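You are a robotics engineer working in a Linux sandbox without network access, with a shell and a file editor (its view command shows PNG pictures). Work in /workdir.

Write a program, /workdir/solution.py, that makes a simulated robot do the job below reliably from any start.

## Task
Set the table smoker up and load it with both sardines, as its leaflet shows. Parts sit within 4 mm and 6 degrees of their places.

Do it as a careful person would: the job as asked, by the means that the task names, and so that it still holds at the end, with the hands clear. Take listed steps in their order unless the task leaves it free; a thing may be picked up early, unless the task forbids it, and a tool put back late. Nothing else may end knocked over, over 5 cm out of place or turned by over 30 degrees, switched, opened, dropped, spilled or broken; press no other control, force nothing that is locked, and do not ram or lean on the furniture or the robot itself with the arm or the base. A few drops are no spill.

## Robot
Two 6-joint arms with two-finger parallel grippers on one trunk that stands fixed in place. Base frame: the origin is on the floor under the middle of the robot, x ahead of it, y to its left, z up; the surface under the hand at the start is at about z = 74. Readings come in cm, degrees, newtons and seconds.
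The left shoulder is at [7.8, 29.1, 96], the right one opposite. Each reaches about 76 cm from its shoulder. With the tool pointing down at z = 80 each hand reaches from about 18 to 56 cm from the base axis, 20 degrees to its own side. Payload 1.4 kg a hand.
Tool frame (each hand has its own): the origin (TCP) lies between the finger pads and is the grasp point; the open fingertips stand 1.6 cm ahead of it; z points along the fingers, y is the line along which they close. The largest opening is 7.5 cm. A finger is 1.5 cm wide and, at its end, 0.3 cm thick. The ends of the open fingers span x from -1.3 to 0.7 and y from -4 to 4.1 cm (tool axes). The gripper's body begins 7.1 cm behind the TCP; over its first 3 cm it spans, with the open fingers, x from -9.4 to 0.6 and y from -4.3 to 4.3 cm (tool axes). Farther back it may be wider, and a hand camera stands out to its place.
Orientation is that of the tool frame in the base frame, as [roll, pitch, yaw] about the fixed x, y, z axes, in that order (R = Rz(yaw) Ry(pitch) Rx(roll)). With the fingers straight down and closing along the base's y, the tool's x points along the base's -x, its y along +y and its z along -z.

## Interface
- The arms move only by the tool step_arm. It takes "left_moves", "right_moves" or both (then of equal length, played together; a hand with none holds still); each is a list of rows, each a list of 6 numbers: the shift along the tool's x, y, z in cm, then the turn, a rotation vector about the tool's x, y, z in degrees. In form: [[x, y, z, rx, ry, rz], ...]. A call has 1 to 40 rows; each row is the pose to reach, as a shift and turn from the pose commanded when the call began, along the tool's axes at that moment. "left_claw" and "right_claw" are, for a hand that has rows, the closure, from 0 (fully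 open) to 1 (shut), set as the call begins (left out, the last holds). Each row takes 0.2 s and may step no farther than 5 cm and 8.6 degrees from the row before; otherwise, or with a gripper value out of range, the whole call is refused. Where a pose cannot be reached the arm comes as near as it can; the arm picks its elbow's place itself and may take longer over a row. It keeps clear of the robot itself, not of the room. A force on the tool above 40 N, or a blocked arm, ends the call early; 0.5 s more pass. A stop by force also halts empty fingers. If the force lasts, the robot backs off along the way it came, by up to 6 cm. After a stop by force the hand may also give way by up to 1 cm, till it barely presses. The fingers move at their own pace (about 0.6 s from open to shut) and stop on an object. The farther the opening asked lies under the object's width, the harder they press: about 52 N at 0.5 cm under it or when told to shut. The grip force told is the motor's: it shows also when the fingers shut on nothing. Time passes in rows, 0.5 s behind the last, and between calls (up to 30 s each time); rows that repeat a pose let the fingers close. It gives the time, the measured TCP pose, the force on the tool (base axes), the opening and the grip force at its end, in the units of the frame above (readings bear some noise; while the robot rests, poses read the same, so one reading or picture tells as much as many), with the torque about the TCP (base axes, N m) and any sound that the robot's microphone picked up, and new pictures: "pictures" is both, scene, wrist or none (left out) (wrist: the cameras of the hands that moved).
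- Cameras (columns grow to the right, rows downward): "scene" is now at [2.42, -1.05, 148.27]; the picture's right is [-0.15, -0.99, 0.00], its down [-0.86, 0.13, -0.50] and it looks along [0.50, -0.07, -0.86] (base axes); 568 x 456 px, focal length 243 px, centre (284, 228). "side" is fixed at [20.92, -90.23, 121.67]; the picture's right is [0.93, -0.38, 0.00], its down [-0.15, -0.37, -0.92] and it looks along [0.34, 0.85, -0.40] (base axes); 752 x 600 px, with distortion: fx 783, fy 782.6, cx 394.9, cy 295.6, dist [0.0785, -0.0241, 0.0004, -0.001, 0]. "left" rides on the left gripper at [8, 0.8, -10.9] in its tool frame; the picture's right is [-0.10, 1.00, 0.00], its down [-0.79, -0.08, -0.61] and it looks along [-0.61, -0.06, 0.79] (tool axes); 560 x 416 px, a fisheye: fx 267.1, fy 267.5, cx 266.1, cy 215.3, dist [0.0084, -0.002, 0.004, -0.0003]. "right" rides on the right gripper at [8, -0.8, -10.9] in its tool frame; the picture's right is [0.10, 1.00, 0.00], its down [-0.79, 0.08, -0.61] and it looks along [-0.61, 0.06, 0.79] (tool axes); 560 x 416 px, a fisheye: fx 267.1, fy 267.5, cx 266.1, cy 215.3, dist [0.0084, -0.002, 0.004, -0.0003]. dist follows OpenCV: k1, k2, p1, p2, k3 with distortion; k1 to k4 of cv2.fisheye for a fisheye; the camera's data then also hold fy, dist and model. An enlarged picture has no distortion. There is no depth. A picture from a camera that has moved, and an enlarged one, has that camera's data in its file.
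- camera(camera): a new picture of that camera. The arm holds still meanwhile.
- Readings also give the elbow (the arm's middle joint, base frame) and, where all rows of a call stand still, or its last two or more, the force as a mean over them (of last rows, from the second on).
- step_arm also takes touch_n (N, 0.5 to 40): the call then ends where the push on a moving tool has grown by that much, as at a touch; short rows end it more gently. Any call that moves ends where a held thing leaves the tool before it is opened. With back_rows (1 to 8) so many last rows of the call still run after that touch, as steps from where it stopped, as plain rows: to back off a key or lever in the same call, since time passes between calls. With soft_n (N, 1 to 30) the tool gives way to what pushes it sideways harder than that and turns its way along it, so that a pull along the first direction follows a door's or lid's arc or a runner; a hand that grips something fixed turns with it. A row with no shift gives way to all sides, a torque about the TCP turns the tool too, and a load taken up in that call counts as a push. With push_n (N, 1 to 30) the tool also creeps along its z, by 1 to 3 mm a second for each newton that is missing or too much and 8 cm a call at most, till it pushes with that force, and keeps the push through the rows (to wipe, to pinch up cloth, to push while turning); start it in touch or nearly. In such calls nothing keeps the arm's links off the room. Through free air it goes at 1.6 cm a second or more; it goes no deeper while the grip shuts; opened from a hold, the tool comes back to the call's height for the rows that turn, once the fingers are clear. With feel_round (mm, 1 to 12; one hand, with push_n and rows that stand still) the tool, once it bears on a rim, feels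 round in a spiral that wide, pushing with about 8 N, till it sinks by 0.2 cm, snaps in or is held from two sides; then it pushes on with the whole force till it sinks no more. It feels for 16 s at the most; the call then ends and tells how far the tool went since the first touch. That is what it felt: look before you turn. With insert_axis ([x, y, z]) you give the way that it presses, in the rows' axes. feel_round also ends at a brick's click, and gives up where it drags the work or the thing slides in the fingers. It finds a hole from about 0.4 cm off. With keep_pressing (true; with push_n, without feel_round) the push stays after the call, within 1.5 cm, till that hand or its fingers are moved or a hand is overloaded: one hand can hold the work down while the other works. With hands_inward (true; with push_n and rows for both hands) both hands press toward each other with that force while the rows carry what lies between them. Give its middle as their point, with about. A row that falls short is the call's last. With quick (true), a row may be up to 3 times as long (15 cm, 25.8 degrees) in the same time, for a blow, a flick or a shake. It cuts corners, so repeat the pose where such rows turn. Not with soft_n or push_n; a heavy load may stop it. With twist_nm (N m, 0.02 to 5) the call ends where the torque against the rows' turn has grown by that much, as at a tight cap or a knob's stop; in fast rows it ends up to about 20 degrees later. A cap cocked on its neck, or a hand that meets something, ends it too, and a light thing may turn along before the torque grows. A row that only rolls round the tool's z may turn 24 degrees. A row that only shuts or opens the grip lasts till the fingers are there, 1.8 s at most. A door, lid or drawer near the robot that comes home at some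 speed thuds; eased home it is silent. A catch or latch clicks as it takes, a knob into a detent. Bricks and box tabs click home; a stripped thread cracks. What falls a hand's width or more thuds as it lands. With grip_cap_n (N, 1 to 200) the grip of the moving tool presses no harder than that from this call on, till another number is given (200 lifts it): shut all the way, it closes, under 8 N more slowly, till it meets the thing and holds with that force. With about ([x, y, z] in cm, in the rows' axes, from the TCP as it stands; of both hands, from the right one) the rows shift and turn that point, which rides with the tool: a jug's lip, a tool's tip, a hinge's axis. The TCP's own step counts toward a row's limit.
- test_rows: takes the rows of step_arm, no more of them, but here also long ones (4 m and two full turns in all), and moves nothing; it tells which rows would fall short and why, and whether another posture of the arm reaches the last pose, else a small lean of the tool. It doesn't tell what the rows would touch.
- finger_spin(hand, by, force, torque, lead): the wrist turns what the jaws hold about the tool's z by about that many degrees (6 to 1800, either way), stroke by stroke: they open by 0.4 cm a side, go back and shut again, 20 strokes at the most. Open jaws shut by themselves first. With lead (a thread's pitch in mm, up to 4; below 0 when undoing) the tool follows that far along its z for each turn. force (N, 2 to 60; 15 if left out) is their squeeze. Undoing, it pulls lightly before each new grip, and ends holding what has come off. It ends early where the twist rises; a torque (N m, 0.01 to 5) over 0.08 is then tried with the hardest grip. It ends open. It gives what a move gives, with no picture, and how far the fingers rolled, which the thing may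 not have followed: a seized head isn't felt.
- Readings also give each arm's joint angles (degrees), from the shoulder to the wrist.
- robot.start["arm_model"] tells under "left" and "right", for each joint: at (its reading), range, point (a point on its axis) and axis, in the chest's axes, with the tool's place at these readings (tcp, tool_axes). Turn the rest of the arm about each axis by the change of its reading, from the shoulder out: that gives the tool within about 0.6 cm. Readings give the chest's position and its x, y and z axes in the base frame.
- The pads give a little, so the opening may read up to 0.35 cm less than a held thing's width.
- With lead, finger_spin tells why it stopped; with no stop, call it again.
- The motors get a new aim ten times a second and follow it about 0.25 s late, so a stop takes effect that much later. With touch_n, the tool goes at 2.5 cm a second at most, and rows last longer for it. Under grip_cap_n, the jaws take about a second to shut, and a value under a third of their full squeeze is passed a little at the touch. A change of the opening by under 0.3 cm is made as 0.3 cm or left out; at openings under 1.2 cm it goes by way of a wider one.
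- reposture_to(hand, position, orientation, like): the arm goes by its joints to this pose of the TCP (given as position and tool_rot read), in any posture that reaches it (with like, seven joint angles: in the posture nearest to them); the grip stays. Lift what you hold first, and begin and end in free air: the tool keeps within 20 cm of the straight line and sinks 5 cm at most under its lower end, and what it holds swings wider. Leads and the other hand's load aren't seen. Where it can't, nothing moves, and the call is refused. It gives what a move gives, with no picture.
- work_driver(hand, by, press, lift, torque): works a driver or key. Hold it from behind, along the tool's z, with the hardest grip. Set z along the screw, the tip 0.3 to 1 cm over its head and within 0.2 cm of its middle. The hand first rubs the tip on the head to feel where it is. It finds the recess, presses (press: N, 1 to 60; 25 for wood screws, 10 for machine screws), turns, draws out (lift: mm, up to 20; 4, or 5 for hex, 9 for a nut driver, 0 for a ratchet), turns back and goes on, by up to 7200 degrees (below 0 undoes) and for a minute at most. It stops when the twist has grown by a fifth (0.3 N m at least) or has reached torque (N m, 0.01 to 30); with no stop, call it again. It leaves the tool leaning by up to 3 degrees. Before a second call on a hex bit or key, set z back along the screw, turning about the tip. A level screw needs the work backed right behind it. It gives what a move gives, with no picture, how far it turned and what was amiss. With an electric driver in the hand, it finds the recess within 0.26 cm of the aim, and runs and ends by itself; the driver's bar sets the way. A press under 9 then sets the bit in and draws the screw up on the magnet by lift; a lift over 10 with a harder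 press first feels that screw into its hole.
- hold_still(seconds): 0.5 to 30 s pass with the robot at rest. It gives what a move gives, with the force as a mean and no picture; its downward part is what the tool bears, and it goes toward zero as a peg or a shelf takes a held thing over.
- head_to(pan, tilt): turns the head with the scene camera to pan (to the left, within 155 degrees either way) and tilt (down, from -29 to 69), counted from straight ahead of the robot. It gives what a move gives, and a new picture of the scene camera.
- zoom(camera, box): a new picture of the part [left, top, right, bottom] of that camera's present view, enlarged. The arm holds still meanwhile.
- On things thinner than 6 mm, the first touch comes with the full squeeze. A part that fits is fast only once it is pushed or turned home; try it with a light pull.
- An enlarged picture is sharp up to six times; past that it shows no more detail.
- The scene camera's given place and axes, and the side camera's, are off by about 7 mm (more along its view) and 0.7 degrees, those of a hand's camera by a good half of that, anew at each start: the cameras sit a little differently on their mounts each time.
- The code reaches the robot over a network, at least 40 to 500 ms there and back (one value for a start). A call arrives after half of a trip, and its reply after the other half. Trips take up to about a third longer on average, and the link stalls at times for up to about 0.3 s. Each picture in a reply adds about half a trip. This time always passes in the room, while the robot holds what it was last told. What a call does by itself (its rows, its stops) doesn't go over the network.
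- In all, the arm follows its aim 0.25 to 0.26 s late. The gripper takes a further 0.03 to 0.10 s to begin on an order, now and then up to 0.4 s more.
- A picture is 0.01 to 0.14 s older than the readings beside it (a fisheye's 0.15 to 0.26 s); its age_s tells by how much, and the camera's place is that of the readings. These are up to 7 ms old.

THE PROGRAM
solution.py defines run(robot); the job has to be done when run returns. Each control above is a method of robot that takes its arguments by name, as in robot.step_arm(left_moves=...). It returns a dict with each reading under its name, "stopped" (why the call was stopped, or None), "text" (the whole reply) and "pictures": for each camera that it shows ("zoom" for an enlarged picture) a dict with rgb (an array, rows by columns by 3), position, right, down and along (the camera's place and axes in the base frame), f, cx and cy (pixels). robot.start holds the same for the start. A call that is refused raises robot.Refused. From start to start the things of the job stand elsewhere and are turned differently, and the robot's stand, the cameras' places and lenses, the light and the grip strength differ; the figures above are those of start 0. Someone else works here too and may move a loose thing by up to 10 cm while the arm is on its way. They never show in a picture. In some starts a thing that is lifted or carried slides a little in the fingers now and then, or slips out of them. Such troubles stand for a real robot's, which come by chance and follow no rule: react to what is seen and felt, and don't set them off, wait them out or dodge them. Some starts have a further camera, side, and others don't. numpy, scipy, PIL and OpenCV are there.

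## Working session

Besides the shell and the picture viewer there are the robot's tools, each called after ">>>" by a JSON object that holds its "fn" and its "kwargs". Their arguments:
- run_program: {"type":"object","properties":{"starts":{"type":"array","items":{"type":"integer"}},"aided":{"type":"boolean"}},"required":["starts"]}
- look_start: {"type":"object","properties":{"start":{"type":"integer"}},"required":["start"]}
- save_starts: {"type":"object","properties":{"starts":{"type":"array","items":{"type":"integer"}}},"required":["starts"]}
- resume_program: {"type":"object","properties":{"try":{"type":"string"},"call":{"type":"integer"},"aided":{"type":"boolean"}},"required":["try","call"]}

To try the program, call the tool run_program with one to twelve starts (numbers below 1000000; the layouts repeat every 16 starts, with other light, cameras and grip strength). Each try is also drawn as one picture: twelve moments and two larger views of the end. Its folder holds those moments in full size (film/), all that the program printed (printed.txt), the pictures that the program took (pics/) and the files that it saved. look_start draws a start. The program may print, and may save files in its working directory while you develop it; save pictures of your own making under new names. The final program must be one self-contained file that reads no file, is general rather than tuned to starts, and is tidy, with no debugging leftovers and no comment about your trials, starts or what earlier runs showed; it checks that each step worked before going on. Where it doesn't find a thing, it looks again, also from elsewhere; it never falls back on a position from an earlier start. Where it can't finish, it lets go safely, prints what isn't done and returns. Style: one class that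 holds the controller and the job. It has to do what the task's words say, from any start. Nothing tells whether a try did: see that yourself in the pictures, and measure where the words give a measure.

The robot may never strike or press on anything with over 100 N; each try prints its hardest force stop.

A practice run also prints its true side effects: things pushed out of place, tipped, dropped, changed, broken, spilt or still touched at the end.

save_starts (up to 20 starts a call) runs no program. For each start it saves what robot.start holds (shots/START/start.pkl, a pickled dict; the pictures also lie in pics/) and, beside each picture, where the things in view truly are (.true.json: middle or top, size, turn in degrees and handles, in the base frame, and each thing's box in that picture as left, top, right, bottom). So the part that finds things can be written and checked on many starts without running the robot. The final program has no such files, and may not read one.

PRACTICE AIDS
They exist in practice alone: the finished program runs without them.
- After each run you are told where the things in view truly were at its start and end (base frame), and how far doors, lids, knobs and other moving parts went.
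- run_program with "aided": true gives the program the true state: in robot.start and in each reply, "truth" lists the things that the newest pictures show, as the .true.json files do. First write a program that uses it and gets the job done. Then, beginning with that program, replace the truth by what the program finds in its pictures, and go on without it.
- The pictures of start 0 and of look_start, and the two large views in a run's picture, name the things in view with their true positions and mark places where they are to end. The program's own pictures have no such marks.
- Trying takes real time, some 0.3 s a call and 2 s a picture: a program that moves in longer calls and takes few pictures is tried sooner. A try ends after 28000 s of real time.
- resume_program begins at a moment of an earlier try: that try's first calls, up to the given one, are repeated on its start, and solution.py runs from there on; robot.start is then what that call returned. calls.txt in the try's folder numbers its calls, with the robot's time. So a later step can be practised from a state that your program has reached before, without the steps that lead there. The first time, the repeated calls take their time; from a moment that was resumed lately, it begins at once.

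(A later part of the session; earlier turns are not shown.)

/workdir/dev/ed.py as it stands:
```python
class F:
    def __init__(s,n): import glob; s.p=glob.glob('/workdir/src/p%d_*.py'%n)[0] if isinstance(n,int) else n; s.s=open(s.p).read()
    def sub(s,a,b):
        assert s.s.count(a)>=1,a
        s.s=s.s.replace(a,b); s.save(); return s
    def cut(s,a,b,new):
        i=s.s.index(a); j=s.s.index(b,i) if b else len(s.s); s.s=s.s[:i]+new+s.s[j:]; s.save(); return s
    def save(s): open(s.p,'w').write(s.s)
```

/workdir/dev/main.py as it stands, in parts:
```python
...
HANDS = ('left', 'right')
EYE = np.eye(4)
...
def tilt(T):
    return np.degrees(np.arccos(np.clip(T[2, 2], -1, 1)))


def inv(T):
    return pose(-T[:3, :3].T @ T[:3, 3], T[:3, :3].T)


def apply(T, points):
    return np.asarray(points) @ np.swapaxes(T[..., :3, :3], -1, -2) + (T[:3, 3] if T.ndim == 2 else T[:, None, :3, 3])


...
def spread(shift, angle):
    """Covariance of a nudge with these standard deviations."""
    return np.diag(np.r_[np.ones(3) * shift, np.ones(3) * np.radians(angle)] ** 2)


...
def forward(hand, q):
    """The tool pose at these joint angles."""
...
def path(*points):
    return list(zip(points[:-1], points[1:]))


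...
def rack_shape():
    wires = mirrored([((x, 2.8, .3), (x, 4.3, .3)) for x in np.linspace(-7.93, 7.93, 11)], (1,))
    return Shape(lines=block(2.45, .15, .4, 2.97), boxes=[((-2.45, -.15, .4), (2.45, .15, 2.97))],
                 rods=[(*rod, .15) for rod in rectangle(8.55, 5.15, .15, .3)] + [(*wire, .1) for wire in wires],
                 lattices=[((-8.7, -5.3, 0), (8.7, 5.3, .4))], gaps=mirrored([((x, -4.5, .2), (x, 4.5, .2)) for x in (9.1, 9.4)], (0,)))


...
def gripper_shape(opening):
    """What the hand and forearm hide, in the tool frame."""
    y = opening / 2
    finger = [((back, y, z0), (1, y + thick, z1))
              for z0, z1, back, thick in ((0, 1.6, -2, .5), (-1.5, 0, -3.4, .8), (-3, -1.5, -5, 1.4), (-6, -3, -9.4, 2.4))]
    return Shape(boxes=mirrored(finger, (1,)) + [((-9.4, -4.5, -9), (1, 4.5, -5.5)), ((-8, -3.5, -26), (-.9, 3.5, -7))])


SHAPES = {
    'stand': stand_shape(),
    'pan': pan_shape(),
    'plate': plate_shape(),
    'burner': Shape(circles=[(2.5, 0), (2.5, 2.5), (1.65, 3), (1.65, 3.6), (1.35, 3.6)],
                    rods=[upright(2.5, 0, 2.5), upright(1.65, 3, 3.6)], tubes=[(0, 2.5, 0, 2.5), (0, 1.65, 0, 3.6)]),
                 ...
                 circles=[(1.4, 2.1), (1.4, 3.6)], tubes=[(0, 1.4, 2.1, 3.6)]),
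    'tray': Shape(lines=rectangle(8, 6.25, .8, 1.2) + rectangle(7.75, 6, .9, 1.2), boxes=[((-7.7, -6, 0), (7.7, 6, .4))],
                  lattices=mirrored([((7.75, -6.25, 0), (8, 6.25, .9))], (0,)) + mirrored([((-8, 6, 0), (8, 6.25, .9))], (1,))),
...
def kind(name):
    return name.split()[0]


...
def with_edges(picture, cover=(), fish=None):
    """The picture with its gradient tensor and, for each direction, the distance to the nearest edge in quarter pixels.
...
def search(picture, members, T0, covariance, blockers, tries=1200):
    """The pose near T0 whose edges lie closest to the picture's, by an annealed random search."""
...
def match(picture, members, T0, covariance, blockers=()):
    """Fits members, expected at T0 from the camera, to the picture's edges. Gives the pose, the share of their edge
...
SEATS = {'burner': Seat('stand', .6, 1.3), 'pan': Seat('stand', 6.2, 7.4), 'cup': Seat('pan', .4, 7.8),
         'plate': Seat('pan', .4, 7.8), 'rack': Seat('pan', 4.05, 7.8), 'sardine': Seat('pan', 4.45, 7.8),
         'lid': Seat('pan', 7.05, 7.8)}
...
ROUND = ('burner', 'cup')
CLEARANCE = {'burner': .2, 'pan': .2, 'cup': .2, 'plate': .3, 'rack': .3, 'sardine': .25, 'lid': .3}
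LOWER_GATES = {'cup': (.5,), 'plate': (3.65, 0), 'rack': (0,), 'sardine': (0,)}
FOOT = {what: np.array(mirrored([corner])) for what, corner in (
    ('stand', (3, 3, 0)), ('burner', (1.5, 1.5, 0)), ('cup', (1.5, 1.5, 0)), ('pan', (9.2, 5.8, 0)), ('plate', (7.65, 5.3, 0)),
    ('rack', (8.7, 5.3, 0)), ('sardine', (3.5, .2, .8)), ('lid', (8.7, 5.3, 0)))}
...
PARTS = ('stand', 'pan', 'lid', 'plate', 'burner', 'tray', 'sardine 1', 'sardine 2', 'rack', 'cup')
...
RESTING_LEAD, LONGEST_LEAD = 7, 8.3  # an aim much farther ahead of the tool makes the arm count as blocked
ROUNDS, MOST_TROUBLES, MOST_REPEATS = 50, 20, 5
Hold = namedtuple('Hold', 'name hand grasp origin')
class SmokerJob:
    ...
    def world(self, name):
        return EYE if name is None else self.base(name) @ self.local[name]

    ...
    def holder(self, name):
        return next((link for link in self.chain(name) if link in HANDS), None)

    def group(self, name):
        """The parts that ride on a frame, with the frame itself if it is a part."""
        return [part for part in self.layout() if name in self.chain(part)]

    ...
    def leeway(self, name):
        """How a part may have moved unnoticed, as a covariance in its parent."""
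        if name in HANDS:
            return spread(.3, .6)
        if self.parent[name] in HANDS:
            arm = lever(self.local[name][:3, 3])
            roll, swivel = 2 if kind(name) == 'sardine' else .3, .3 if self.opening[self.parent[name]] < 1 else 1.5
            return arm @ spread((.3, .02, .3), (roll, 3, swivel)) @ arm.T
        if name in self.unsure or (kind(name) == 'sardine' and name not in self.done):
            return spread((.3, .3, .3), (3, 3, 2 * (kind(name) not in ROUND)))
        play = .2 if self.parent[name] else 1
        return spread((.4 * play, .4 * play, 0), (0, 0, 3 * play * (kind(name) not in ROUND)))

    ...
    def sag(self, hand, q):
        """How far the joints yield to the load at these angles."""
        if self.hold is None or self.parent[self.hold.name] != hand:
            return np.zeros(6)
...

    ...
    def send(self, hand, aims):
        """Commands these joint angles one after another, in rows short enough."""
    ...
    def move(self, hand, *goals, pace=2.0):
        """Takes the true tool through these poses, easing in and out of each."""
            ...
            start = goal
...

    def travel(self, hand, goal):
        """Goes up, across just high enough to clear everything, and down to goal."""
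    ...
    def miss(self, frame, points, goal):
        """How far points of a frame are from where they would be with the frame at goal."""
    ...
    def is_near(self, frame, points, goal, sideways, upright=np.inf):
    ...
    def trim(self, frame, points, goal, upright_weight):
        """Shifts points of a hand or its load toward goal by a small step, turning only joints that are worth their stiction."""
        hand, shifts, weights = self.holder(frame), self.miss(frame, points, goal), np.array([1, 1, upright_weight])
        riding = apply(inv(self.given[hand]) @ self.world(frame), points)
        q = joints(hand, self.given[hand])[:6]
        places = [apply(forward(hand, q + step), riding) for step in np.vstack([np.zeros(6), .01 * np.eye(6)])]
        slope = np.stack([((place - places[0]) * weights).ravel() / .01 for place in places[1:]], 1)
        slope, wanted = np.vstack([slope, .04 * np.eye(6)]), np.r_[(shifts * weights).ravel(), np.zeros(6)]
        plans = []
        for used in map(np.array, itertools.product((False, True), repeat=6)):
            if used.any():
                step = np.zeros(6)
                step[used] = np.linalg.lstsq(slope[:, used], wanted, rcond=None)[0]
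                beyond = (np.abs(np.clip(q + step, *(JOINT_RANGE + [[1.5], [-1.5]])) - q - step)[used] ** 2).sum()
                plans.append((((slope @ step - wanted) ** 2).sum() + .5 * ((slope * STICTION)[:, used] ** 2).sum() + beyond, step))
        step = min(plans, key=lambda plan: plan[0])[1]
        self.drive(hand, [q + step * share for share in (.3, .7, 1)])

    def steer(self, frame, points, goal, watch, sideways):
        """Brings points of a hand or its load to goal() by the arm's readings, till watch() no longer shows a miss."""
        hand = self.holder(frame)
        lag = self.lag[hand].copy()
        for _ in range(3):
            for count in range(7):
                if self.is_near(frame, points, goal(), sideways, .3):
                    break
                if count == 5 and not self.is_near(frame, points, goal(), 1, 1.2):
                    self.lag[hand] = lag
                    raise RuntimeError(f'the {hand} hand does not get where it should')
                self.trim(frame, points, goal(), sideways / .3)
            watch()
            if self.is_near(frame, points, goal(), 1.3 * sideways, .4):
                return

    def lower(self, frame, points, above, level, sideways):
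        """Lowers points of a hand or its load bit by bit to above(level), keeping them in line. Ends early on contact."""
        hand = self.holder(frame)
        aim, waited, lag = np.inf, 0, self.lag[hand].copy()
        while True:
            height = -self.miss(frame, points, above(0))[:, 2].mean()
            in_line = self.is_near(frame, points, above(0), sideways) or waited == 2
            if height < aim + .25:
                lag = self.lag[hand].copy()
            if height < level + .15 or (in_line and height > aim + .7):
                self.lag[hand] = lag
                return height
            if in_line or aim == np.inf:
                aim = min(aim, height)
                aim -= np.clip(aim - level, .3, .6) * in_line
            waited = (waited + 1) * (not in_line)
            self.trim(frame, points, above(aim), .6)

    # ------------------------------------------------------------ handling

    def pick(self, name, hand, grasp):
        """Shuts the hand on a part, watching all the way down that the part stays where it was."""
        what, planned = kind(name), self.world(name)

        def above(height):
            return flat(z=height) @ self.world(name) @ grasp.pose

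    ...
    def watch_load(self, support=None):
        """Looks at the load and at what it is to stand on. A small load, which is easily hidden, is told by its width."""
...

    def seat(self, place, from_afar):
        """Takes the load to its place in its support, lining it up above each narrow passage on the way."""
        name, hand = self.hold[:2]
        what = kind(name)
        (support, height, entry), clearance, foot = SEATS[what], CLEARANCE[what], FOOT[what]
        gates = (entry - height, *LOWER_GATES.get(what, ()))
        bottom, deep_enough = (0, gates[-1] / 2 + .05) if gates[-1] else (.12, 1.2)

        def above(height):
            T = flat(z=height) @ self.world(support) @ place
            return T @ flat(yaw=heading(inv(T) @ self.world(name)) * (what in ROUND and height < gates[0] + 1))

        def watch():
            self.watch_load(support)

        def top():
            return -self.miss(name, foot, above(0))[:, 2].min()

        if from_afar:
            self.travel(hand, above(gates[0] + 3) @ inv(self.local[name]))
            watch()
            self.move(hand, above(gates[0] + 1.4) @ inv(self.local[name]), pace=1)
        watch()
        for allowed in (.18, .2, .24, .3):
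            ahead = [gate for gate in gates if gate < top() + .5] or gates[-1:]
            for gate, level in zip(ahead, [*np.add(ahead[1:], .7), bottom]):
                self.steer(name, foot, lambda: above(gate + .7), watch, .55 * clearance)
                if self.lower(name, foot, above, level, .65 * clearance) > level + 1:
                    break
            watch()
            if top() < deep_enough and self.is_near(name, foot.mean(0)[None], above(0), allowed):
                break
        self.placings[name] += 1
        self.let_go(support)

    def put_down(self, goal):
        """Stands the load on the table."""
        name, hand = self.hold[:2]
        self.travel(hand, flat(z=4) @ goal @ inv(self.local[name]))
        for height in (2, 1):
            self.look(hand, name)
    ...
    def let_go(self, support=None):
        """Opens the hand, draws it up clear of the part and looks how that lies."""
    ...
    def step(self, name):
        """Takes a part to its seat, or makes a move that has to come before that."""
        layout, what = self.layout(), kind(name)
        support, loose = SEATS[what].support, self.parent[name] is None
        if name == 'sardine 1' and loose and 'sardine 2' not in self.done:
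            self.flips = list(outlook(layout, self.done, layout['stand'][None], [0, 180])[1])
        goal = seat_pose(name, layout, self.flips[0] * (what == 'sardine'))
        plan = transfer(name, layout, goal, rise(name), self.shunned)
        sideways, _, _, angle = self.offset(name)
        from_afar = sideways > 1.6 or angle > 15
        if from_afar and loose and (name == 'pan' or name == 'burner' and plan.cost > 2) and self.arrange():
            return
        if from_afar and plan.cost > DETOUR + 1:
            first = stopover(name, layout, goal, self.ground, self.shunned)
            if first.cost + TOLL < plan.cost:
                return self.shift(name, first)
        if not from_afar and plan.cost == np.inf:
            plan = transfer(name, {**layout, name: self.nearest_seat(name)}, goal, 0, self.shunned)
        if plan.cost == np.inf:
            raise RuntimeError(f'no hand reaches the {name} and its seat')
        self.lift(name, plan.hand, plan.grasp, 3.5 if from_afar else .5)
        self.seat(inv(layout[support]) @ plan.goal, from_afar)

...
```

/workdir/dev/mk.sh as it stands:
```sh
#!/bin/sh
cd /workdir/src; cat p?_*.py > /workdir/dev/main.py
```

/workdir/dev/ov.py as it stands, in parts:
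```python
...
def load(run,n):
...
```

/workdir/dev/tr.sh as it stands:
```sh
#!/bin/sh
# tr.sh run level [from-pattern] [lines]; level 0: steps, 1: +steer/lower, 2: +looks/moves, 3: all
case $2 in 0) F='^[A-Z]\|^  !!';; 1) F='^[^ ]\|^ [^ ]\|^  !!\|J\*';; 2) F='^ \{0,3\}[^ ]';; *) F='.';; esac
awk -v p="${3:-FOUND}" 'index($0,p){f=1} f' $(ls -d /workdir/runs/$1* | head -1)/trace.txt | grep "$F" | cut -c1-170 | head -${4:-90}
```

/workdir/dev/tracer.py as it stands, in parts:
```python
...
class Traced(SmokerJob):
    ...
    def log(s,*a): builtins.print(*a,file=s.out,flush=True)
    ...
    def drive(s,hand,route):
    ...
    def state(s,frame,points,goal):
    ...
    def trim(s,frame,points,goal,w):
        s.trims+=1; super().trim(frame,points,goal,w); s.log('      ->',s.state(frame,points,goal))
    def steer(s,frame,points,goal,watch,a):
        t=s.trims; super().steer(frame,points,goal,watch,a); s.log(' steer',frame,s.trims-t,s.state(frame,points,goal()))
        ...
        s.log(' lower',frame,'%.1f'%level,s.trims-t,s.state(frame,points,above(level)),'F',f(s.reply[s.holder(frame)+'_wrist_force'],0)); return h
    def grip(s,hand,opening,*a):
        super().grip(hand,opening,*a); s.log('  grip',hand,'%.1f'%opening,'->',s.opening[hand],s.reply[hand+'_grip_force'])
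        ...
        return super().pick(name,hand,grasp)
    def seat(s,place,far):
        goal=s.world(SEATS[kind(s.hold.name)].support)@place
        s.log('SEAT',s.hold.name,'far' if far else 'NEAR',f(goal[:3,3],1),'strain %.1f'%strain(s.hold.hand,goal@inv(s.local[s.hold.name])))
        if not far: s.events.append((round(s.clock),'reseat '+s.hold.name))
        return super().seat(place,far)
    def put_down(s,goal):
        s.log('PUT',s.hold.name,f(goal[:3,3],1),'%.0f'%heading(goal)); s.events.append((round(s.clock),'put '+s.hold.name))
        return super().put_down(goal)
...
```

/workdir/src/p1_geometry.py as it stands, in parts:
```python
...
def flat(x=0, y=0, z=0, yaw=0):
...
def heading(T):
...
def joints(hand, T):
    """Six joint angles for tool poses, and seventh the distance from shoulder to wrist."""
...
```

View /workdir/v/a.png

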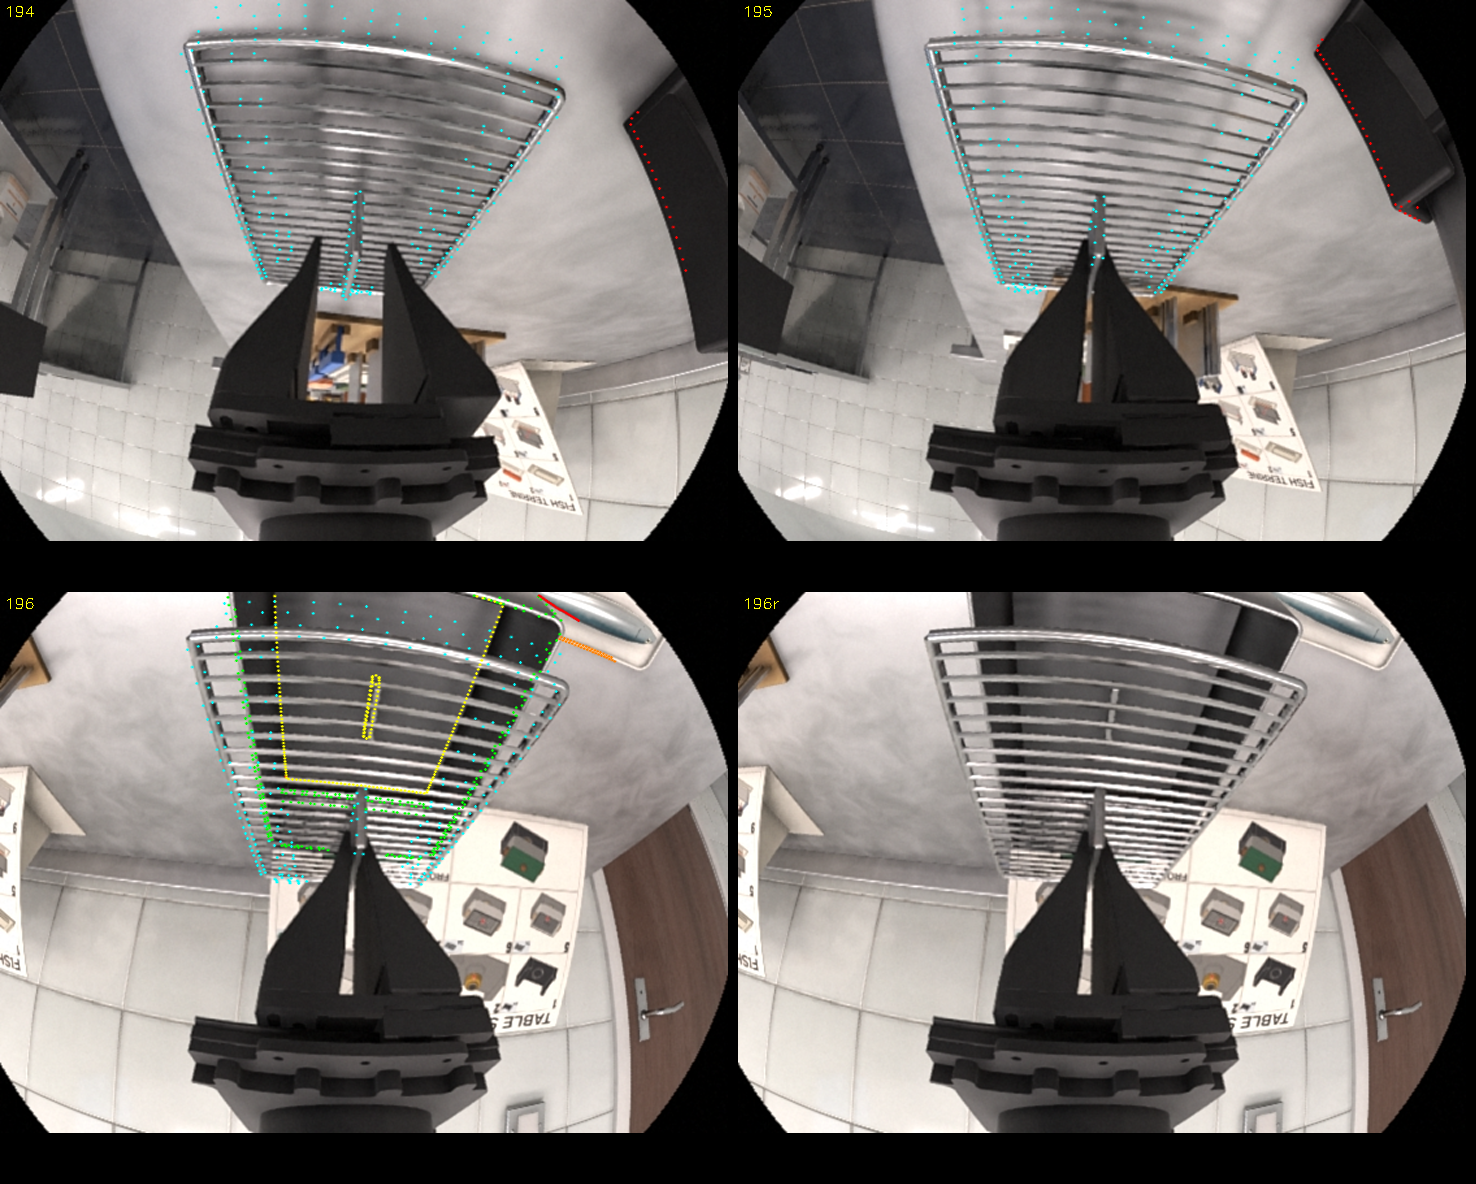

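```bash
cd /workdir; cat > dev/gate.py <<'EOF'
import sys,glob,re,numpy as np
# error of the last scene look before the first lower of each far seat
out={}
for r in sorted(sum((glob.glob('/workdir/runs/%s*'%a) for a in sys.argv[1:]),[])):
    name=None
    for l in open(r+'/trace.txt'):
        m=re.match(r'SEAT (\w+)( \d)? far',l)
        if m: name,e=m.group(1),None
        if name and ' s ' in l and 'err[' in l: e=[float(v) for v in re.search(r'err\[(.*)\]',l).group(1).split()]
        if name and l.startswith(' lower'):
            if e: out.setdefault(name,[]).append((r.split('start')[1],e))
            name=None
for n,v in out.items():
    E=np.array([e for _,e in v]); print(n,'rms',np.sqrt((E**2).mean(0)).round(2),'meanz %.2f'%E[:,2].mean(),' '.join('%s:%s'%(s,e) for s,e in v if max(map(abs,e[:2]))>.15 or abs(e[2])>.25))
EOF
python3 dev/gate.py 014 017
```

```text
burner rms [0.06 0.09 0.06] meanz -0.05 11:[0.05, -0.2, -0.06]
pan rms [0.07 0.11 0.17] meanz 0.10 9:[0.17, 0.01, -0.15] 11:[0.16, -0.04, 0.11] 12:[0.02, 0.11, 0.33] 14:[-0.03, 0.08, 0.35] 4:[-0.05, -0.3, -0.06]
cup rms [0.1  0.1  0.12] meanz -0.02 12:[0.03, -0.16, -0.08] 13:[0.15, -0.2, -0.02] 14:[0.03, -0.19, -0.07] 15:[-0.26, 0.01, 0.01]
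plate rms [0.09 0.07 0.12] meanz 0.06 
rack rms [0.12 0.05 0.26] meanz 0.23 43:[-0.3, 0.06, 0.4] 5:[-0.01, 0.06, 0.3] 9:[-0.17, -0.02, 0.33] 10:[-0.03, 0.03, 0.31] 11:[0.23, -0.02, 0.33] 12:[0.05, 0.07, 0.27] 15:[0.02, 0.0, 0.27] 5:[-0.07, 0.05, 0.28]
sardine rms [0.16 0.12 0.19] meanz 0.07 4:[0.18, -0.11, -0.13] 43:[0.21, 0.15, 0.18] 43:[0.02, 0.21, 0.2] 43:[0.24, 0.12, 0.16] 5:[-0.03, 0.31, 0.43] 6:[0.26, -0.01, -0.22] 7:[-0.12, -0.11, 0.55] 7:[-0.1, -0.21, -0.02] 7:[-0.41, 0.26, 0.1] 9:[0.45, -0.05, -0.2]
lid rms [0.07 0.06 0.07] meanz -0.02 
```

```bash
cd /workdir/dev; export OMP_NUM_THREADS=1; cat > rk2.py <<'EOF'
import sys,glob,re,pickle
from main import *
import main
from ov import load
np.set_printoptions(precision=2,suppress=True,linewidth=200)
cases=[]
for r in sorted(glob.glob('/workdir/runs/01[47]*')):
    L=open(r+'/trace.txt').read().split('\n')
    k=[i for i,l in enumerate(L) if l.startswith('SEATED rack')]
    if not k: continue
    ns=[(int(l.split()[0][1:]),l.split()[1]) for l in L[k[0]-12:k[0]] if l.startswith('   #') and 'rac' in l and '*' in l]
    hand=[n for n,c in ns if c!='s'][-1:]; sc=[n for n,c in ns if c=='s'][-1:]
    for n in hand+sc:
        d=load(r.split('/')[-1]+'/' if 0 else r.split('/')[-1],n); cases.append((r.split('_')[-1],n,d))
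def free(d,pic,name,shape=None):
    A=d['after']; bl=[(SHAPES[kind(o)],A[o],.08) for o in A if o in PARTS and o!=name]+[(gripper_shape(d['opening'][h]),A[h],.2) for h in HANDS]
    T=A[name]
    for _ in range(2): m=match(pic,[(shape or SHAPES[kind(name)],EYE)],T,spread(.25,1),bl); T=m.pose
    return m
if __name__=='__main__':
  for cam in ('hand','scene'):
    R=[]
    for r,n,d in cases:
        if (d['camera']=='scene')!=(cam=='scene'): continue
        pic=with_edges(d['picture']); a,b=free(d,pic,'rack'),free(d,pic,'pan')
        T=inv(b.pose)@a.pose; los=inv(b.pose)[:3,3]-[0,0,4]; los/=np.linalg.norm(los)
        R.append(T[2,3]-4.05); print(cam,r,n,T[:3,3]-[0,0,4.05],'tilt %.1f'%tilt(T),'los',los,'%.2f %.2f'%(a.share,b.share))
    print(np.mean(R),np.std(R))
EOF
python3 rk2.py
```

```text
hand start4 183 [-0.01  0.11 -0.03] tilt 0.9 los [-0.6  -0.03  0.8 ] 0.85 0.71
hand start43 307 [0.16 0.04 0.1 ] tilt 0.4 los [-0.66 -0.01  0.75] 0.85 0.64
hand start5 144 [0.11 0.03 0.22] tilt 0.4 los [-0.02  0.51  0.86] 0.89 0.79
hand start6 131 [0.24 0.1  0.11] tilt 0.9 los [-0.51 -0.06  0.86] 0.83 0.68
hand start7 209 [ 0.13 -0.24  0.52] tilt 2.9 los [0.58 0.06 0.81] 0.83 0.59
hand start9 149 [0.17 0.12 0.14] tilt 1.2 los [-0.66 -0.06  0.75] 0.80 0.63
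hand start10 156 [ 0.15 -0.07 -0.01] tilt 1.0 los [-0.62 -0.04  0.78] 0.86 0.64
hand start12 237 [ 0.19  0.08 -0.01] tilt 0.8 los [-0.63 -0.05  0.77] 0.83 0.67
hand start13 179 [0.16 0.12 0.15] tilt 0.5 los [-0.62 -0.04  0.78] 0.83 0.70
hand start14 159 [ 0.24 -0.03 -0.06] tilt 1.2 los [-0.6  -0.07  0.79] 0.85 0.71
hand start15 140 [-0.07  0.1  -0.02] tilt 1.0 los [-0.52 -0.05  0.86] 0.84 0.65
hand start4 145 [-0.16  0.24  0.03] tilt 0.7 los [-0.56 -0.03  0.83] 0.82 0.67
hand start5 146 [ 0.26 -0.    0.21] tilt 0.4 los [-0.04  0.53  0.85] 0.90 0.78
0.10266801707846174 0.15040305105911936
scene start4 188 [-0.07  0.12 -0.01] tilt 0.5 los [-0.08  0.57  0.82] 0.86 0.85
scene start43 313 [ 0.41 -0.14 -0.28] tilt 0.4 los [-0.55  0.33  0.77] 0.87 0.71
scene start5 149 [-0.05  0.24  0.49] tilt 1.3 los [-0.12  0.51  0.85] 0.79 0.75
scene start6 136 [0.16 0.06 0.07] tilt 0.3 los [-0.39  0.39  0.83] 0.84 0.77
scene start7 215 [ 0.05 -0.34  0.3 ] tilt 0.2 los [ 0.13 -0.62  0.77] 0.76 0.80
scene start9 154 [0.09 0.01 0.14] tilt 0.6 los [-0.59  0.18  0.79] 0.86 0.71
scene start10 162 [0.07 0.33 0.47] tilt 1.5 los [0.16 0.59 0.79] 0.90 0.85
scene start12 243 [0.07 0.22 0.18] tilt 1.1 los [0.06 0.59 0.81] 0.82 0.81
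scene start13 185 [0.16 0.23 0.28] tilt 0.5 los [-0.16  0.54  0.83] 0.92 0.79
scene start14 166 [ 0.19 -0.08 -0.05] tilt 0.8 los [-0.01  0.58  0.81] 0.79 0.80
scene start15 146 [-0.11  0.1  -0.01] tilt 0.6 los [-0.06  0.54  0.84] 0.90 0.88
scene start4 152 [-0.05  0.27  0.07] tilt 0.5 los [-0.07  0.57  0.82] 0.85 0.84
scene start5 152 [ 0.1  -0.02  0.11] tilt 0.6 los [-0.12  0.51  0.85] 0.81 0.72
0.13414807665551645 0.20483586092568623
```

```bash
cd /workdir/dev; export OMP_NUM_THREADS=1; cat > stall.py <<'EOF'
import glob,pickle,collections
from main import *
C=collections.Counter(); N=0; ex=[]
for r in sorted(glob.glob('/workdir/runs/01[47]*')):
    M=pickle.load(open(r+'/moves.pkl','rb')); k=0; sizes=[]
    for m in M:
        if len(m['route'])!=3 or not m['free']:
            if k: C[k]+=1; ex+=[(r[-7:],k,m['load'],np.round(sizes,2).tolist())]*(k>=3)
            k=0; sizes=[]; continue
        h=m['hand']; P=np.array([(0,0,1.2),(5,0,1.2),(-5,0,1.2),(0,3,1.2),(0,-3,1.2)])
        a,b,c=(apply(forward(h,q),P) for q in (m['q0'],m['route'][-1],m['q1'])); N+=1
        p=((c-a)*(b-a)).sum()/((b-a)**2).sum()
        if p<.2: k+=1; sizes.append(np.linalg.norm(b-a,axis=1).mean())
        else:
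            if k: C[k]+=1; ex+=[(r[-7:],k,m['load'],np.round(sizes,2).tolist())]*(k>=3)
            k=0; sizes=[]
print(N,C)
for e in ex: print(e)
EOF
python3 stall.py
```

```text
1086 Counter({1: 66, 2: 8, 3: 4, 4: 2, 20: 1, 7: 1, 16: 1})
('_start4', 20, [], [1.76, 1.55, 1.47, 1.43, 1.39, 1.33, 1.71, 1.63, 1.58, 1.55, 1.52, 1.48, 1.45, 1.68, 1.64, 1.61, 1.57, 1.51, 1.49, 1.45])
('start43', 3, ['pan'], [0.13, 0.16, 0.14])
('start10', 3, ['rack'], [0.3, 0.26, 0.24])
('start11', 7, ['rack'], [0.61, 0.64, 0.6, 0.57, 0.5, 0.48, 0.5])
('start11', 16, ['rack'], [1.03, 0.94, 0.9, 0.9, 0.85, 0.94, 0.89, 0.75, 0.64, 0.64, 0.54, 0.49, 0.37, 0.59, 0.57, 0.52])
('start11', 3, ['rack'], [0.25, 0.23, 0.26])
('start12', 4, ['plate'], [0.11, 0.1, 0.09, 0.11])
('start14', 4, ['plate'], [0.17, 0.17, 0.14, 0.15])
('start14', 3, ['plate'], [0.01, 0.01, 0.01])
```

```bash
cd /workdir/dev; export OMP_NUM_THREADS=1; cat > /tmp/e.py <<'EOF'
import sys; sys.path.insert(0,'/workdir/dev')
from ed import F
f=F(5)
f.sub('''turning only joints that are worth their stiction."""''','''turning only joints that are worth their stiction.
        Tells whether they followed."""''')
f.sub('''        self.drive(hand, [q + step * share for share in (.3, .7, 1)])
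''','''        self.drive(hand, [q + step * share for share in (.3, .7, 1)])
        return (slope @ step) @ slope @ (joints(hand, self.given[hand])[:6] - q) > .2 * ((slope @ step) ** 2).sum()
''')
f.cut('    def steer(','    # ------------------------------------------------------------ handling','''    def steer(self, frame, points, goal, watch, sideways):
        """Brings points of a hand or its load to goal() by the arm's readings, till watch() no longer shows a miss.
        Where they don't follow, it stops pushing."""
        hand, stalls = self.holder(frame), 0
        for _ in range(3):
            for _ in range(7):
                if self.is_near(frame, points, goal(), sideways, .3) or stalls == 3:
                    break
                if not stalls:
                    lag = self.lag[hand].copy()
                stalls = 0 if self.trim(frame, points, goal(), sideways / .3) else stalls + 1
            if stalls == 3:
                self.relax(hand, lag)
            watch()
            if self.is_near(frame, points, goal(), 1.3 * sideways, .4) or stalls == 3:
                break
        if not self.is_near(frame, points, goal(), 1, 1):
            raise RuntimeError(f'the {hand} hand does not get where it should')

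    def relax(self, hand, lag):
        """Takes the push out of a hand that has met something, and goes back to the lag known before that."""
        self.lag[hand], q = lag, joints(hand, self.given[hand])[:6]
        self.send(hand, [q + lag[:, 0] - self.sag(hand, q)])

    def lower(self, frame, points, above, level, sideways):
        """Lowers points of a hand or its load bit by bit to above(level), keeping them in line. Ends early on contact."""
        hand = self.holder(frame)
        aim, waited, stalls = np.inf, 0, 0
        while True:
            height = -self.miss(frame, points, above(0))[:, 2].mean()
            in_line = self.is_near(frame, points, above(0), sideways) or waited == 2
            stalls = (stalls + 1) * (height > aim + .25)
            if not stalls:
                lag = self.lag[hand].copy()
            if height < level + .15 or stalls == 3 or (in_line and height > aim + .7):
                self.lag[hand] = lag
                return height
            if in_line or aim == np.inf:
                aim = min(aim, height)
                aim -= np.clip(aim - level, .3, .6) * in_line
            waited = (waited + 1) * (not in_line)
            self.trim(frame, points, above(aim), .6)

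''')
f.cut('    def seat(','    def put_down','''    def seat(self, place, from_afar):
        """Takes the load to its place in its support, lining it up above each narrow passage on the way.
        Where it catches, it is drawn up and tried again a little to one side."""
        name, hand = self.hold[:2]
        what = kind(name)
        (support, height, entry), clearance, foot = SEATS[what], CLEARANCE[what], FOOT[what]
        gates, shift = (entry - height, *LOWER_GATES.get(what, ())), (0, 0)
        bottom, deep_enough = (0, gates[-1] / 2 + .05) if gates[-1] else (.12, 1.2)

        def above(height):
            T = flat(z=height) @ self.world(support) @ place @ flat(*shift)
            return T @ flat(yaw=heading(inv(T) @ self.world(name)) * (what in ROUND and height < gates[0] + 1.2))

        def watch():
            self.watch_load(support)

        def heights():
            return -self.miss(name, foot, above(0))[:, 2]

        def passes(gate, level):
            hover = gate + (1 if gate else .6)
            if heights().min() < hover - 1:
                self.move(hand, flat(z=hover - heights().min()) @ self.world(hand), pace=.6)
                watch()
            self.steer(name, foot, lambda: above(hover), watch, .55 * clearance)
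            self.lower(name, foot, above, max(gate - 1, level), .65 * clearance)
            watch()
            if heights().max() > max(gate - .45, deep_enough):
                return False
            return gate - 1 < level or self.lower(name, foot, above, level, .65 * clearance) < level + 1

        if from_afar:
            self.travel(hand, above(gates[0] + 3) @ inv(self.local[name]))
            watch()
            self.move(hand, above(gates[0] + 1.6) @ inv(self.local[name]), pace=1)
        watch()
        for allowed, shift in zip((.18, .2, .24, .3, .3, .3), SEARCH):
            ahead = [gate for gate in gates if gate < heights().max() + .45] or gates[-1:]
            shift = np.multiply(shift, heights().max() > deep_enough)
            if all(passes(gate, level) for gate, level in zip(ahead, [*np.add(ahead[1:], .8), bottom])):
                if self.is_near(name, foot.mean(0)[None], above(0), allowed):
                    break
        if heights().max() > deep_enough + .3:
            raise RuntimeError(f'the {name} does not go into its seat')
        self.placings[name] += 1
        self.let_go(support)

''')
f.sub("ROUNDS, MOST_TROUBLES","SEARCH = ((0, 0), (0, 0), (.2, 0), (-.2, 0), (0, .2), (0, -.2))\nROUNDS, MOST_TROUBLES")
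f.sub("if name in self.unsure or (kind(name) == 'sardine' and name not in self.done):","if name in self.unsure or (kind(name) == 'sardine' and self.parent[name] and name not in self.done):")
f.sub('''        if plan.cost == np.inf:
            raise''','''        if plan.cost == np.inf:
            self.lost.add(name)
            raise''')
F(2).sub("lattices=[((-8.7, -5.3, 0), (8.7, 5.3, .4))]","lattices=[((-8.7, -5.3, 0), (8.7, 5.3, .25))]").sub("boxes=[((-7.7, -6, 0), (7.7, 6, .4))]","boxes=[((-7.7, -6, 0), (7.7, 6, .25))]")
t=F('tracer.py')
t.sub("s.trims+=1; super().trim(frame,points,goal,w); s.log('      ->',s.state(frame,points,goal))","s.trims+=1; r=super().trim(frame,points,goal,w); s.log('      ->',s.state(frame,points,goal),'' if r else 'stall'); return r")
t.sub("    def grip(s","    def relax(s,hand,lag):\n        super().relax(hand,lag); s.log(' relax',hand)\n    def grip(s")
EOF
python3 /tmp/e.py; sh mk.sh; for r in 12 13; do sh tr.sh 017_start$r 0 | cut -c1-110 | grep -B2 -A3 "TROUBLE\|UNSEATED"; echo; done; grep -B12 "arm was blocked" ../runs/017_start11/trace.txt | cut -c1-140
```

```text
FOUND sta[55 -6]81 pan[53 23]107 lid[34 24]108 pla[63 -29]70 bur[42 -16]0 tra[37 1]88 sar[34 2]-91 sar[40 1]-9
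PICK burner right lean 25 [0.0 0.0 1.8] side 120 t=4
TROUBLE the burner is not where it was
PICK burner right lean 25 [0.0 0.0 1.8] side -90 t=46
SEAT burner far [55.2 -5.5 74.6] strain 0.1
SEATED burner [.12 .00 .02 .00] true [-0.1 -0.1 0.0 -0.0 0.0] err[.04 .00 .00 .00]
PICK stand right lean 25 [0.0 0.0 0.9] side -129 t=123
TROUBLE the stand is not in the hand as it was
PICK stand right lean 25 [0.0 0.0 0.9] side 173 t=203
ARRANGED [53.9 -6.3] 83 -> [49.7 -9.5] 85
PICK pan left lean 40 [0.0 5.7 6.6] side 107 t=267
--
SEAT lid far [49.5 -9.5 87.3] strain 0.0
SEATED lid [.01 .00 .48 .21] true [-0.0 -0.0 0.1 0.0 0.0] err[.01 .00 -.05 .21]
TROUBLE The smoker is set up and loaded.
END

SEATED plate [.12 .03 .12 .14] true [0.2 -0.1 0.0 0.0 0.0] err[-.06 .09 .03 -.14]
PICK rack right lean 20 [0.0 0.0 2.0] side -84 t=592
TROUBLE the rack is not where it was
PICK rack right lean 20 [0.0 0.0 2.0] side -86 t=617
SEAT rack far [47.8 -4.4 84.3] strain 0.0
PICK rack right lean 25 [0.0 0.0 2.0] side -114 t=703
--
SEAT lid far [47.8 -4.4 87.3] strain 0.2
SEATED lid [.10 .01 .40 .11] true [-0.1 -0.0 0.1 0.0 0.0] err[.04 -.04 -.04 .11]
TROUBLE The smoker is set up and loaded.
END

     drive r 3 dq [-0.3 0.0 0.0 -1.5 2.6 0.2] qerr [-0.8 -0.1 0.3 1.2 -2.3 -0.1] err [.02 -1.63 .14] F [-11 -7 -12]
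      -> [.02 1.69] side 1.72 z[.23 .29]
     drive r 3 dq [0.9 0.0 0.0 -1.4 2.2 0.0] qerr [-0.5 0.2 -0.4 1.8 -2.1 0.1] err [-.04 -1.29 .16] F [-7 -5 -12]
      -> [.11 1.34] side 1.37 z[.23 .30]
     drive r 3 dq [0.5 0.0 0.0 -1.4 2.2 0.0] qerr [-0.5 -0.0 0.0 1.2 -2.2 -0.0] err [-.05 -1.24 .16] F [-3 -3 -11]
      -> [.09 1.29] side 1.32 z[.24 .30]
     drive r 3 dq [0.0 0.0 0.0 -1.3 3.9 0.0] qerr [-0.0 -0.1 0.2 1.1 -3.8 -0.1] err [-.07 -1.20 .37] F [-8 -6 -11]
      -> [.10 1.27] side 1.29 z[.53 .59]
     drive r 3 dq [0.0 0.0 0.0 -1.2 3.8 0.2] qerr [-0.0 0.1 -0.4 1.5 -3.6 -0.1] err [-.04 -1.16 .36] F [-2 -2 -9]
      -> [.07 1.23] side 1.25 z[.54 .59]
     drive r 3 dq [0.0 0.0 0.0 -1.2 3.7 0.0] qerr [-0.1 -0.0 -0.0 1.1 -3.3 -0.2] err [-.01 -1.13 .33] F [2 2 -6]
      -> [.04 1.19] side 1.21 z[.51 .56]
TROUBLE the right hand was stopped: stopped in row 6 (right hand): the arm was blocked; the comman
```

```bash
cd /workdir/dev; python3 - <<'EOF'
from ed import F
F(5).sub('''            self.lost.add(name)
            raise RuntimeError(f'no hand''','''            raise RuntimeError(f'no hand''')
EOF
sh tr.sh 017_start12 2 "SEAT pan far" 60 | grep -v "  move\|  grip" | cut -c1-125 | head -32; echo;  sh tr.sh 017_start13 2 "SEAT rack far" 40 | grep -v "  move\|  grip" | cut -c1-125 | sed -n '6,28p'; echo; sh tr.sh 017_start13 2 "SEAT cup far" 40 | grep -v "  move\|  grip" | cut -c1-125 | sed -n '4,26p'; sh tr.sh 017_start12 2 "PICK stand" 40 | cut -c1-135 | sed -n '12,24p'
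```

```text
SEAT pan far [49.7 -9.5 80.2] strain 0.1
   #65 l pan*67 [.01 .01 .00][-0.1 0.1 -0.0] 
   #66 s sta*80 pan*89 [-.25 -.07 -.34][0.9 0.4 -0.1] err[-.03 .02 .26]0.5
   #67 l pan*66 rac 34 [.00 .02 -.01][-0.1 0.0 -0.0] 
   #68 s sta*78 pan*91 [-.04 .00 -.04][0.1 0.0 0.2] err[.05 -.00 .30]0.7
   #69 l pan*68 [.00 .02 .01][-0.1 0.0 0.0] 
   #70 s sta*83 pan*89 [-.09 -.05 -.06][0.1 -0.1 0.1] err[.02 .11 .33]0.8
 steer pan 5 [.04 .05] side 0.10 z[-.05 .12]
 lower pan 0.0 6 [.00 .04] side 0.05 z[.37 .77] F [-6 5 -1]
   #71 l pan*67 [.01 .02 .01][-0.1 0.1 0.0] 
   #72 s sta*80 pan*92 [-.08 -.05 -.05][0.1 -0.1 0.1] err[.00 .13 .32]-0.1
   #73 l pan*67 [.00 .01 .03][-0.2 0.0 -0.0] 
   #74 s sta*80 pan*92 [-.05 -.04 -.03][0.0 -0.1 0.2] err[.02 .14 .35]0.7
   #75 l pan*69 [.00 -.00 .03][-0.1 0.0 0.0] 
   #76 s sta*80 pan*90 [-.07 -.03 -.01][-0.0 -0.0 0.0] err[-.02 .15 .32]0.2
 steer pan 10 [-.11 -.01] side 0.14 z[.05 .20]
 lower pan 0.0 7 [-.02 .05] side 0.08 z[.25 .64] F [-5 3 -0]
   #77 l pan*65 [.00 .01 .01][-0.1 0.1 0.0] 
   #78 s sta*75 pan*93 [-.07 -.07 -.07][0.2 -0.1 0.1] err[-.02 .06 .30]0.1
   #79 l pan*69 [.00 .00 .04][-0.1 0.0 0.0] 
   #80 s sta*84 pan*93 [-.03 -.02 -.02][0.1 -0.1 0.1] err[.05 .05 .35]-0.2
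 steer pan 4 [.02 .05] side 0.09 z[-.30 .01]
 lower pan 0.0 4 [-.04 .03] side 0.07 z[.39 .75] F [1 0 1]
   #81 l pan*62 [.00 .01 .02][-0.1 0.0 0.0] 
   #82 s sta*77 pan*90 [-.04 -.03 -.03][0.1 -0.1 0.1] err[.02 .08 .31]0.0
   #83 l pan*67 [.00 -.00 .05][-0.2 0.0 0.0] 
   #84 s sta*79 pan*90 [-.06 -.05 -.03][0.0 -0.1 0.1] err[.01 .19 .41]-0.2
   #85 l pan*67 [-.00 .01 .02][-0.1 0.0 -0.0] 
   #86 s sta*80 pan*92 [-.02 -.00 .00][-0.0 -0.1 0.1] err[.04 .09 .35]0.0
 steer pan 8 [.07 -.05] side 0.09 z[-.40 -.10]
 lower pan 0.0 6 [-.23 .10] side 0.28 z[1.27 1.43] F [-6 4 1]
   #87 l pan*67 [.00 .01 .00][-0.0 0.0 0.0] 

   #151 r rac*70 pan*70 [.01 .00 -.01][0.0 0.0 0.0] 
   #152 s pan*90 sta*84 rac*93 [-.02 -.02 .00][-0.0 -0.0 -0.0] err[-.04 .03 .24]-0.1
 steer rack 1 [.05 .03] side 0.08 z[-.40 -.11]
 lower rack 0.7 6 [-.00 .01] side 0.01 z[-.27 .26] F [-0 1 2]
   #153 r rac*79 pan*58 [.01 .00 -.02][0.1 0.1 0.0] 
   #154 s pan*82 sta*84 rac*90 [-.07 -.03 .00][0.1 -0.1 -0.1] err[-.10 -.08 .09]-0.3
 steer rack 0 [.02 -.10] side 0.14 z[-.40 .09]
 lower rack 0.1 1 [-.05 .00] side 0.05 z[-.14 .41] F [-3 -2 2]
   #155 r rac*80 lid 40 pan*57 [.01 -.01 -.01][0.1 0.0 0.0] 
   #156 s pan*81 sta*84 rac*87 [-.06 -.03 .00][0.1 -0.1 -0.1] err[-.05 -.08 .12]-0.9
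   #157 r rac*76 [.26 .11 -.00][-0.4 1.2 0.9] 
   #158 s   
   #159 s   
   #160 s pan*80 sta*84 [.00 -.00 -.00][0.0 -0.0 -0.0] err[-.06 .08 .03]-0.2
   #161 s sar1*93 [-.00 -.00 -.00][0.1 -0.0 0.0] 
   #162 s pan*80 sta*84 rac*82 [-.00 .00 .00][0.0 -0.0 -0.0] err[-.04 .10 .47]-0.1
   #163 s pan*80 sta*83 rac*82 [-.00 .00 .00][0.0 -0.0 -0.0] err[-.04 .10 .47]-0.0
PICK rack right lean 25 [0.0 0.0 2.0] side -114 t=703
   #164 r racJ*84 [-.03 -.21 .36][-0.9 -1.0 -2.1] 
   #165 r rac*82 [-.04 .04 -.06][0.1 -0.1 0.0] 
   #166 r rac*80 [.10 -.06 .02][0.3 -0.1 0.1] 
 steer right 4 [-.19 -.03] side 0.20 z[.05 .08]
 lower right 0.1 4 [-.14 -.06] side 0.17 z[.06 .12] F [-1 -1 2]

   #73 r cup*65 pan*80 sta*82 [.01 -.00 .01][0.0 0.0 -0.0] 
   #74 s pan*77 sta*85 [-.00 .00 -.00][0.0 0.0 -0.0] err[.14 -.21 .01]-0.0
   #75 r cup*62 pan*83 sta*86 [.00 -.01 .01][-0.2 0.0 -0.1] 
   #76 s pan*77 sta*84 [-.00 .00 -.00][0.0 0.0 -0.0] err[.15 -.20 -.02]-0.0
 steer cup 3 [-.02 -.04] side 0.05 z[-.14 -.10]
 lower cup 1.2 13 [.06 -.02] side 0.07 z[-.46 -.05] F [-6 -4 -1]
   #77 r pan*84 sta*72 [-.00 .00 .00][0.0 -0.0 0.0] 
   #78 s pla 5 pan*77 sta*83 [.00 -.00 -.00][0.0 -0.0 -0.0] err[.04 -.22 -.14]-0.0
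   #79 r pan*84 sta*73 [-.00 .00 .00][-0.0 -0.0 0.0] 
   #80 s pla 5 pan*77 sta*82 [.00 -.00 -.00][0.0 -0.0 -0.0] err[.00 -.15 -.12]-0.0
 steer cup 1 [.05 .01] side 0.06 z[-.49 -.13]
 lower cup 0.0 2 [.12 -.01] side 0.13 z[-.14 .26] F [-5 -4 0]
   #81 r pan*84 sta*72 [-.00 .00 .00][-0.0 -0.0 0.0] 
   #82 s pla 0 pan*78 sta*82 [.00 -.00 -.00][0.0 -0.0 -0.0] err[.03 -.13 -.15]-0.0
   #83 r pan*85 sta*70 [-.00 .00 .00][0.0 -0.0 0.0] 
   #84 s pla 8 pan*76 sta*82 [.00 -.00 -.00][0.0 -0.0 -0.0] err[.01 -.16 -.17]-0.0
 steer cup 2 [.04 .01] side 0.05 z[-.34 .02]
 lower cup 0.0 3 [-.03 -.04] side 0.06 z[-.26 .12] F [-5 -4 2]
   #85 r pan*82 sta*74 [-.00 -.00 -.00][0.0 -0.0 0.0] 
   #86 s pla 1 pan*78 sta*83 [.00 -.00 -.00][0.0 -0.0 -0.0] err[-.02 -.20 -.15]-0.0
   #87 r cup*70 [-.13 .03 -.05][-0.2 0.1 0.3] 
   #88 s   
   #89 s   
  move r 9 dq [0.0 -1.0 -0.5 1.5 -0.0 0.0] qerr [-0.1 0.3 0.6 -1.3 -0.1 -0.1] err [.12 -.06 -.44] F [-3 -2 -12]
   #40 r sta*66 pan 22 [.00 -.04 .05][0.4 -0.1 0.0] 
  move r 13 dq [-2.3 -3.4 4.1 4.4 7.3 -14.8] qerr [-0.0 1.1 -0.5 -1.5 -0.1 -0.1] err [.58 .17 -.51] F [11 6 -14]
   #41 r sta*25 tra 18 [.00 .00 -.00][-0.0 -0.0 0.0] 
TROUBLE the stand is not in the hand as it was
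  grip right 7.5 -> 7.48 0.1
  move r 12 dq [0.0 -3.3 -7.1 10.3 -0.0 0.0] qerr [0.1 0.1 0.0 2.4 0.0 0.0] err [-.93 -.32 -.46] F [-0 0 -3]
   #42 r staJ*58 [-.49 -.17 .68][1.2 -7.5 3.7] 
  move r 25 dq [-38.2 -46.1 38.3 30.3 -22.1 23.6] qerr [-0.2 -1.0 -0.2 0.7 0.4 -0.4] err [-.21 .04 .52] F [1 0 -2]
   #43 s bur 36  
   #44 s   
   #45 s staJ*87 [-.20 .27 -.01][1.6 2.2 1.9] 
   #46 s bur*91 sta*84 [.01 .02 .01][0.0 0.0 0.0] err[.07 .02 -.01]0.0
```

```bash
cd /workdir/dev; export OMP_NUM_THREADS=1; sh mk.sh; sed -i 's/sorted(glob.glob(.\/workdir\/runs\/%s\*\/obs\/%03d.pkl.%(run,n)),key=len)\[0\]/sorted(glob.glob("\/workdir\/runs\/%s*\/obs\/%03d.pkl"%(run,n)),key=len)[0]/' ov.py; cat > bias.py <<'EOF'
import sys,glob,re,pickle
from main import *
from ov import load
np.set_printoptions(precision=2,suppress=True,linewidth=200)
def cases(name):
    out=[]
    for r in sorted(glob.glob('/workdir/runs/01[47]*')):
        L=open(r+'/trace.txt').read().split('\n')
        k=[i for i,l in enumerate(L) if l.startswith('SEATED '+name)]
        if not k: continue
        n=[int(l.split()[0][1:]) for l in L[k[0]-5:k[0]] if l.startswith('   #')][-1]
        d=load(r.split('/')[-1],n); d['pic']=with_edges(d['picture']); out.append(d)
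    return out
def free(d,name,shape=None):
    A=d['after']; bl=[(SHAPES[kind(o)],A[o],.08) for o in A if o in PARTS and o!=name]
    T=A[name]
    for _ in range(2): m=match(d['pic'],[(shape or SHAPES[kind(name)],EYE)],T,spread((.08,.08,.5),.3),bl); T=m.pose
    return m
def dz(d,name,shapes={}):
    s=SEATS[name].support; a,b=free(d,name,shapes.get(name)),free(d,s,shapes.get(s)); return (inv(b.pose)@a.pose)[2,3]-SEATS[name].height,a.share,b.share
if __name__=='__main__':
    for name in ('burner','pan','cup','plate','rack','lid'):
        R=np.array([dz(d,name) for d in cases(name)]); print(name,'mean %.2f sd %.2f'%(R[:,0].mean(),R[:,0].std()),R[:,0],R[:,1:].mean(0))
EOF
python3 bias.py
```

```text
burner mean -0.26 sd 0.10 [-0.23 -0.27 -0.12 -0.27 -0.23 -0.26 -0.35 -0.23 -0.4  -0.42 -0.39 -0.16 -0.19 -0.1 ] [0.89 0.83]
pan mean -0.11 sd 0.11 [ 0.   -0.07 -0.18 -0.07 -0.26 -0.13 -0.26 -0.18 -0.01 -0.27  0.1   0.05 -0.07 -0.16] [0.78 0.83]
cup mean 0.15 sd 0.20 [-0.03  0.62  0.05  0.29  0.13  0.28  0.21  0.4   0.04  0.03 -0.27  0.06  0.17  0.11] [0.65 0.79]
plate mean 0.02 sd 0.29 [-0.11  0.42 -0.34  0.47 -0.03  0.52  0.04  0.31 -0.08  0.11 -0.1  -0.38 -0.27 -0.2 ] [0.97 0.81]
rack mean 0.24 sd 0.29 [ 0.   -0.15  0.84  0.18  0.37  0.06  0.4   0.42  0.25 -0.03  0.04  0.76 -0.01] [0.85 0.8 ]
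lid mean 0.15 sd 0.18 [0.1  0.34 0.59 0.05 0.01 0.09 0.04 0.07 0.05] [0.91 0.87]
```

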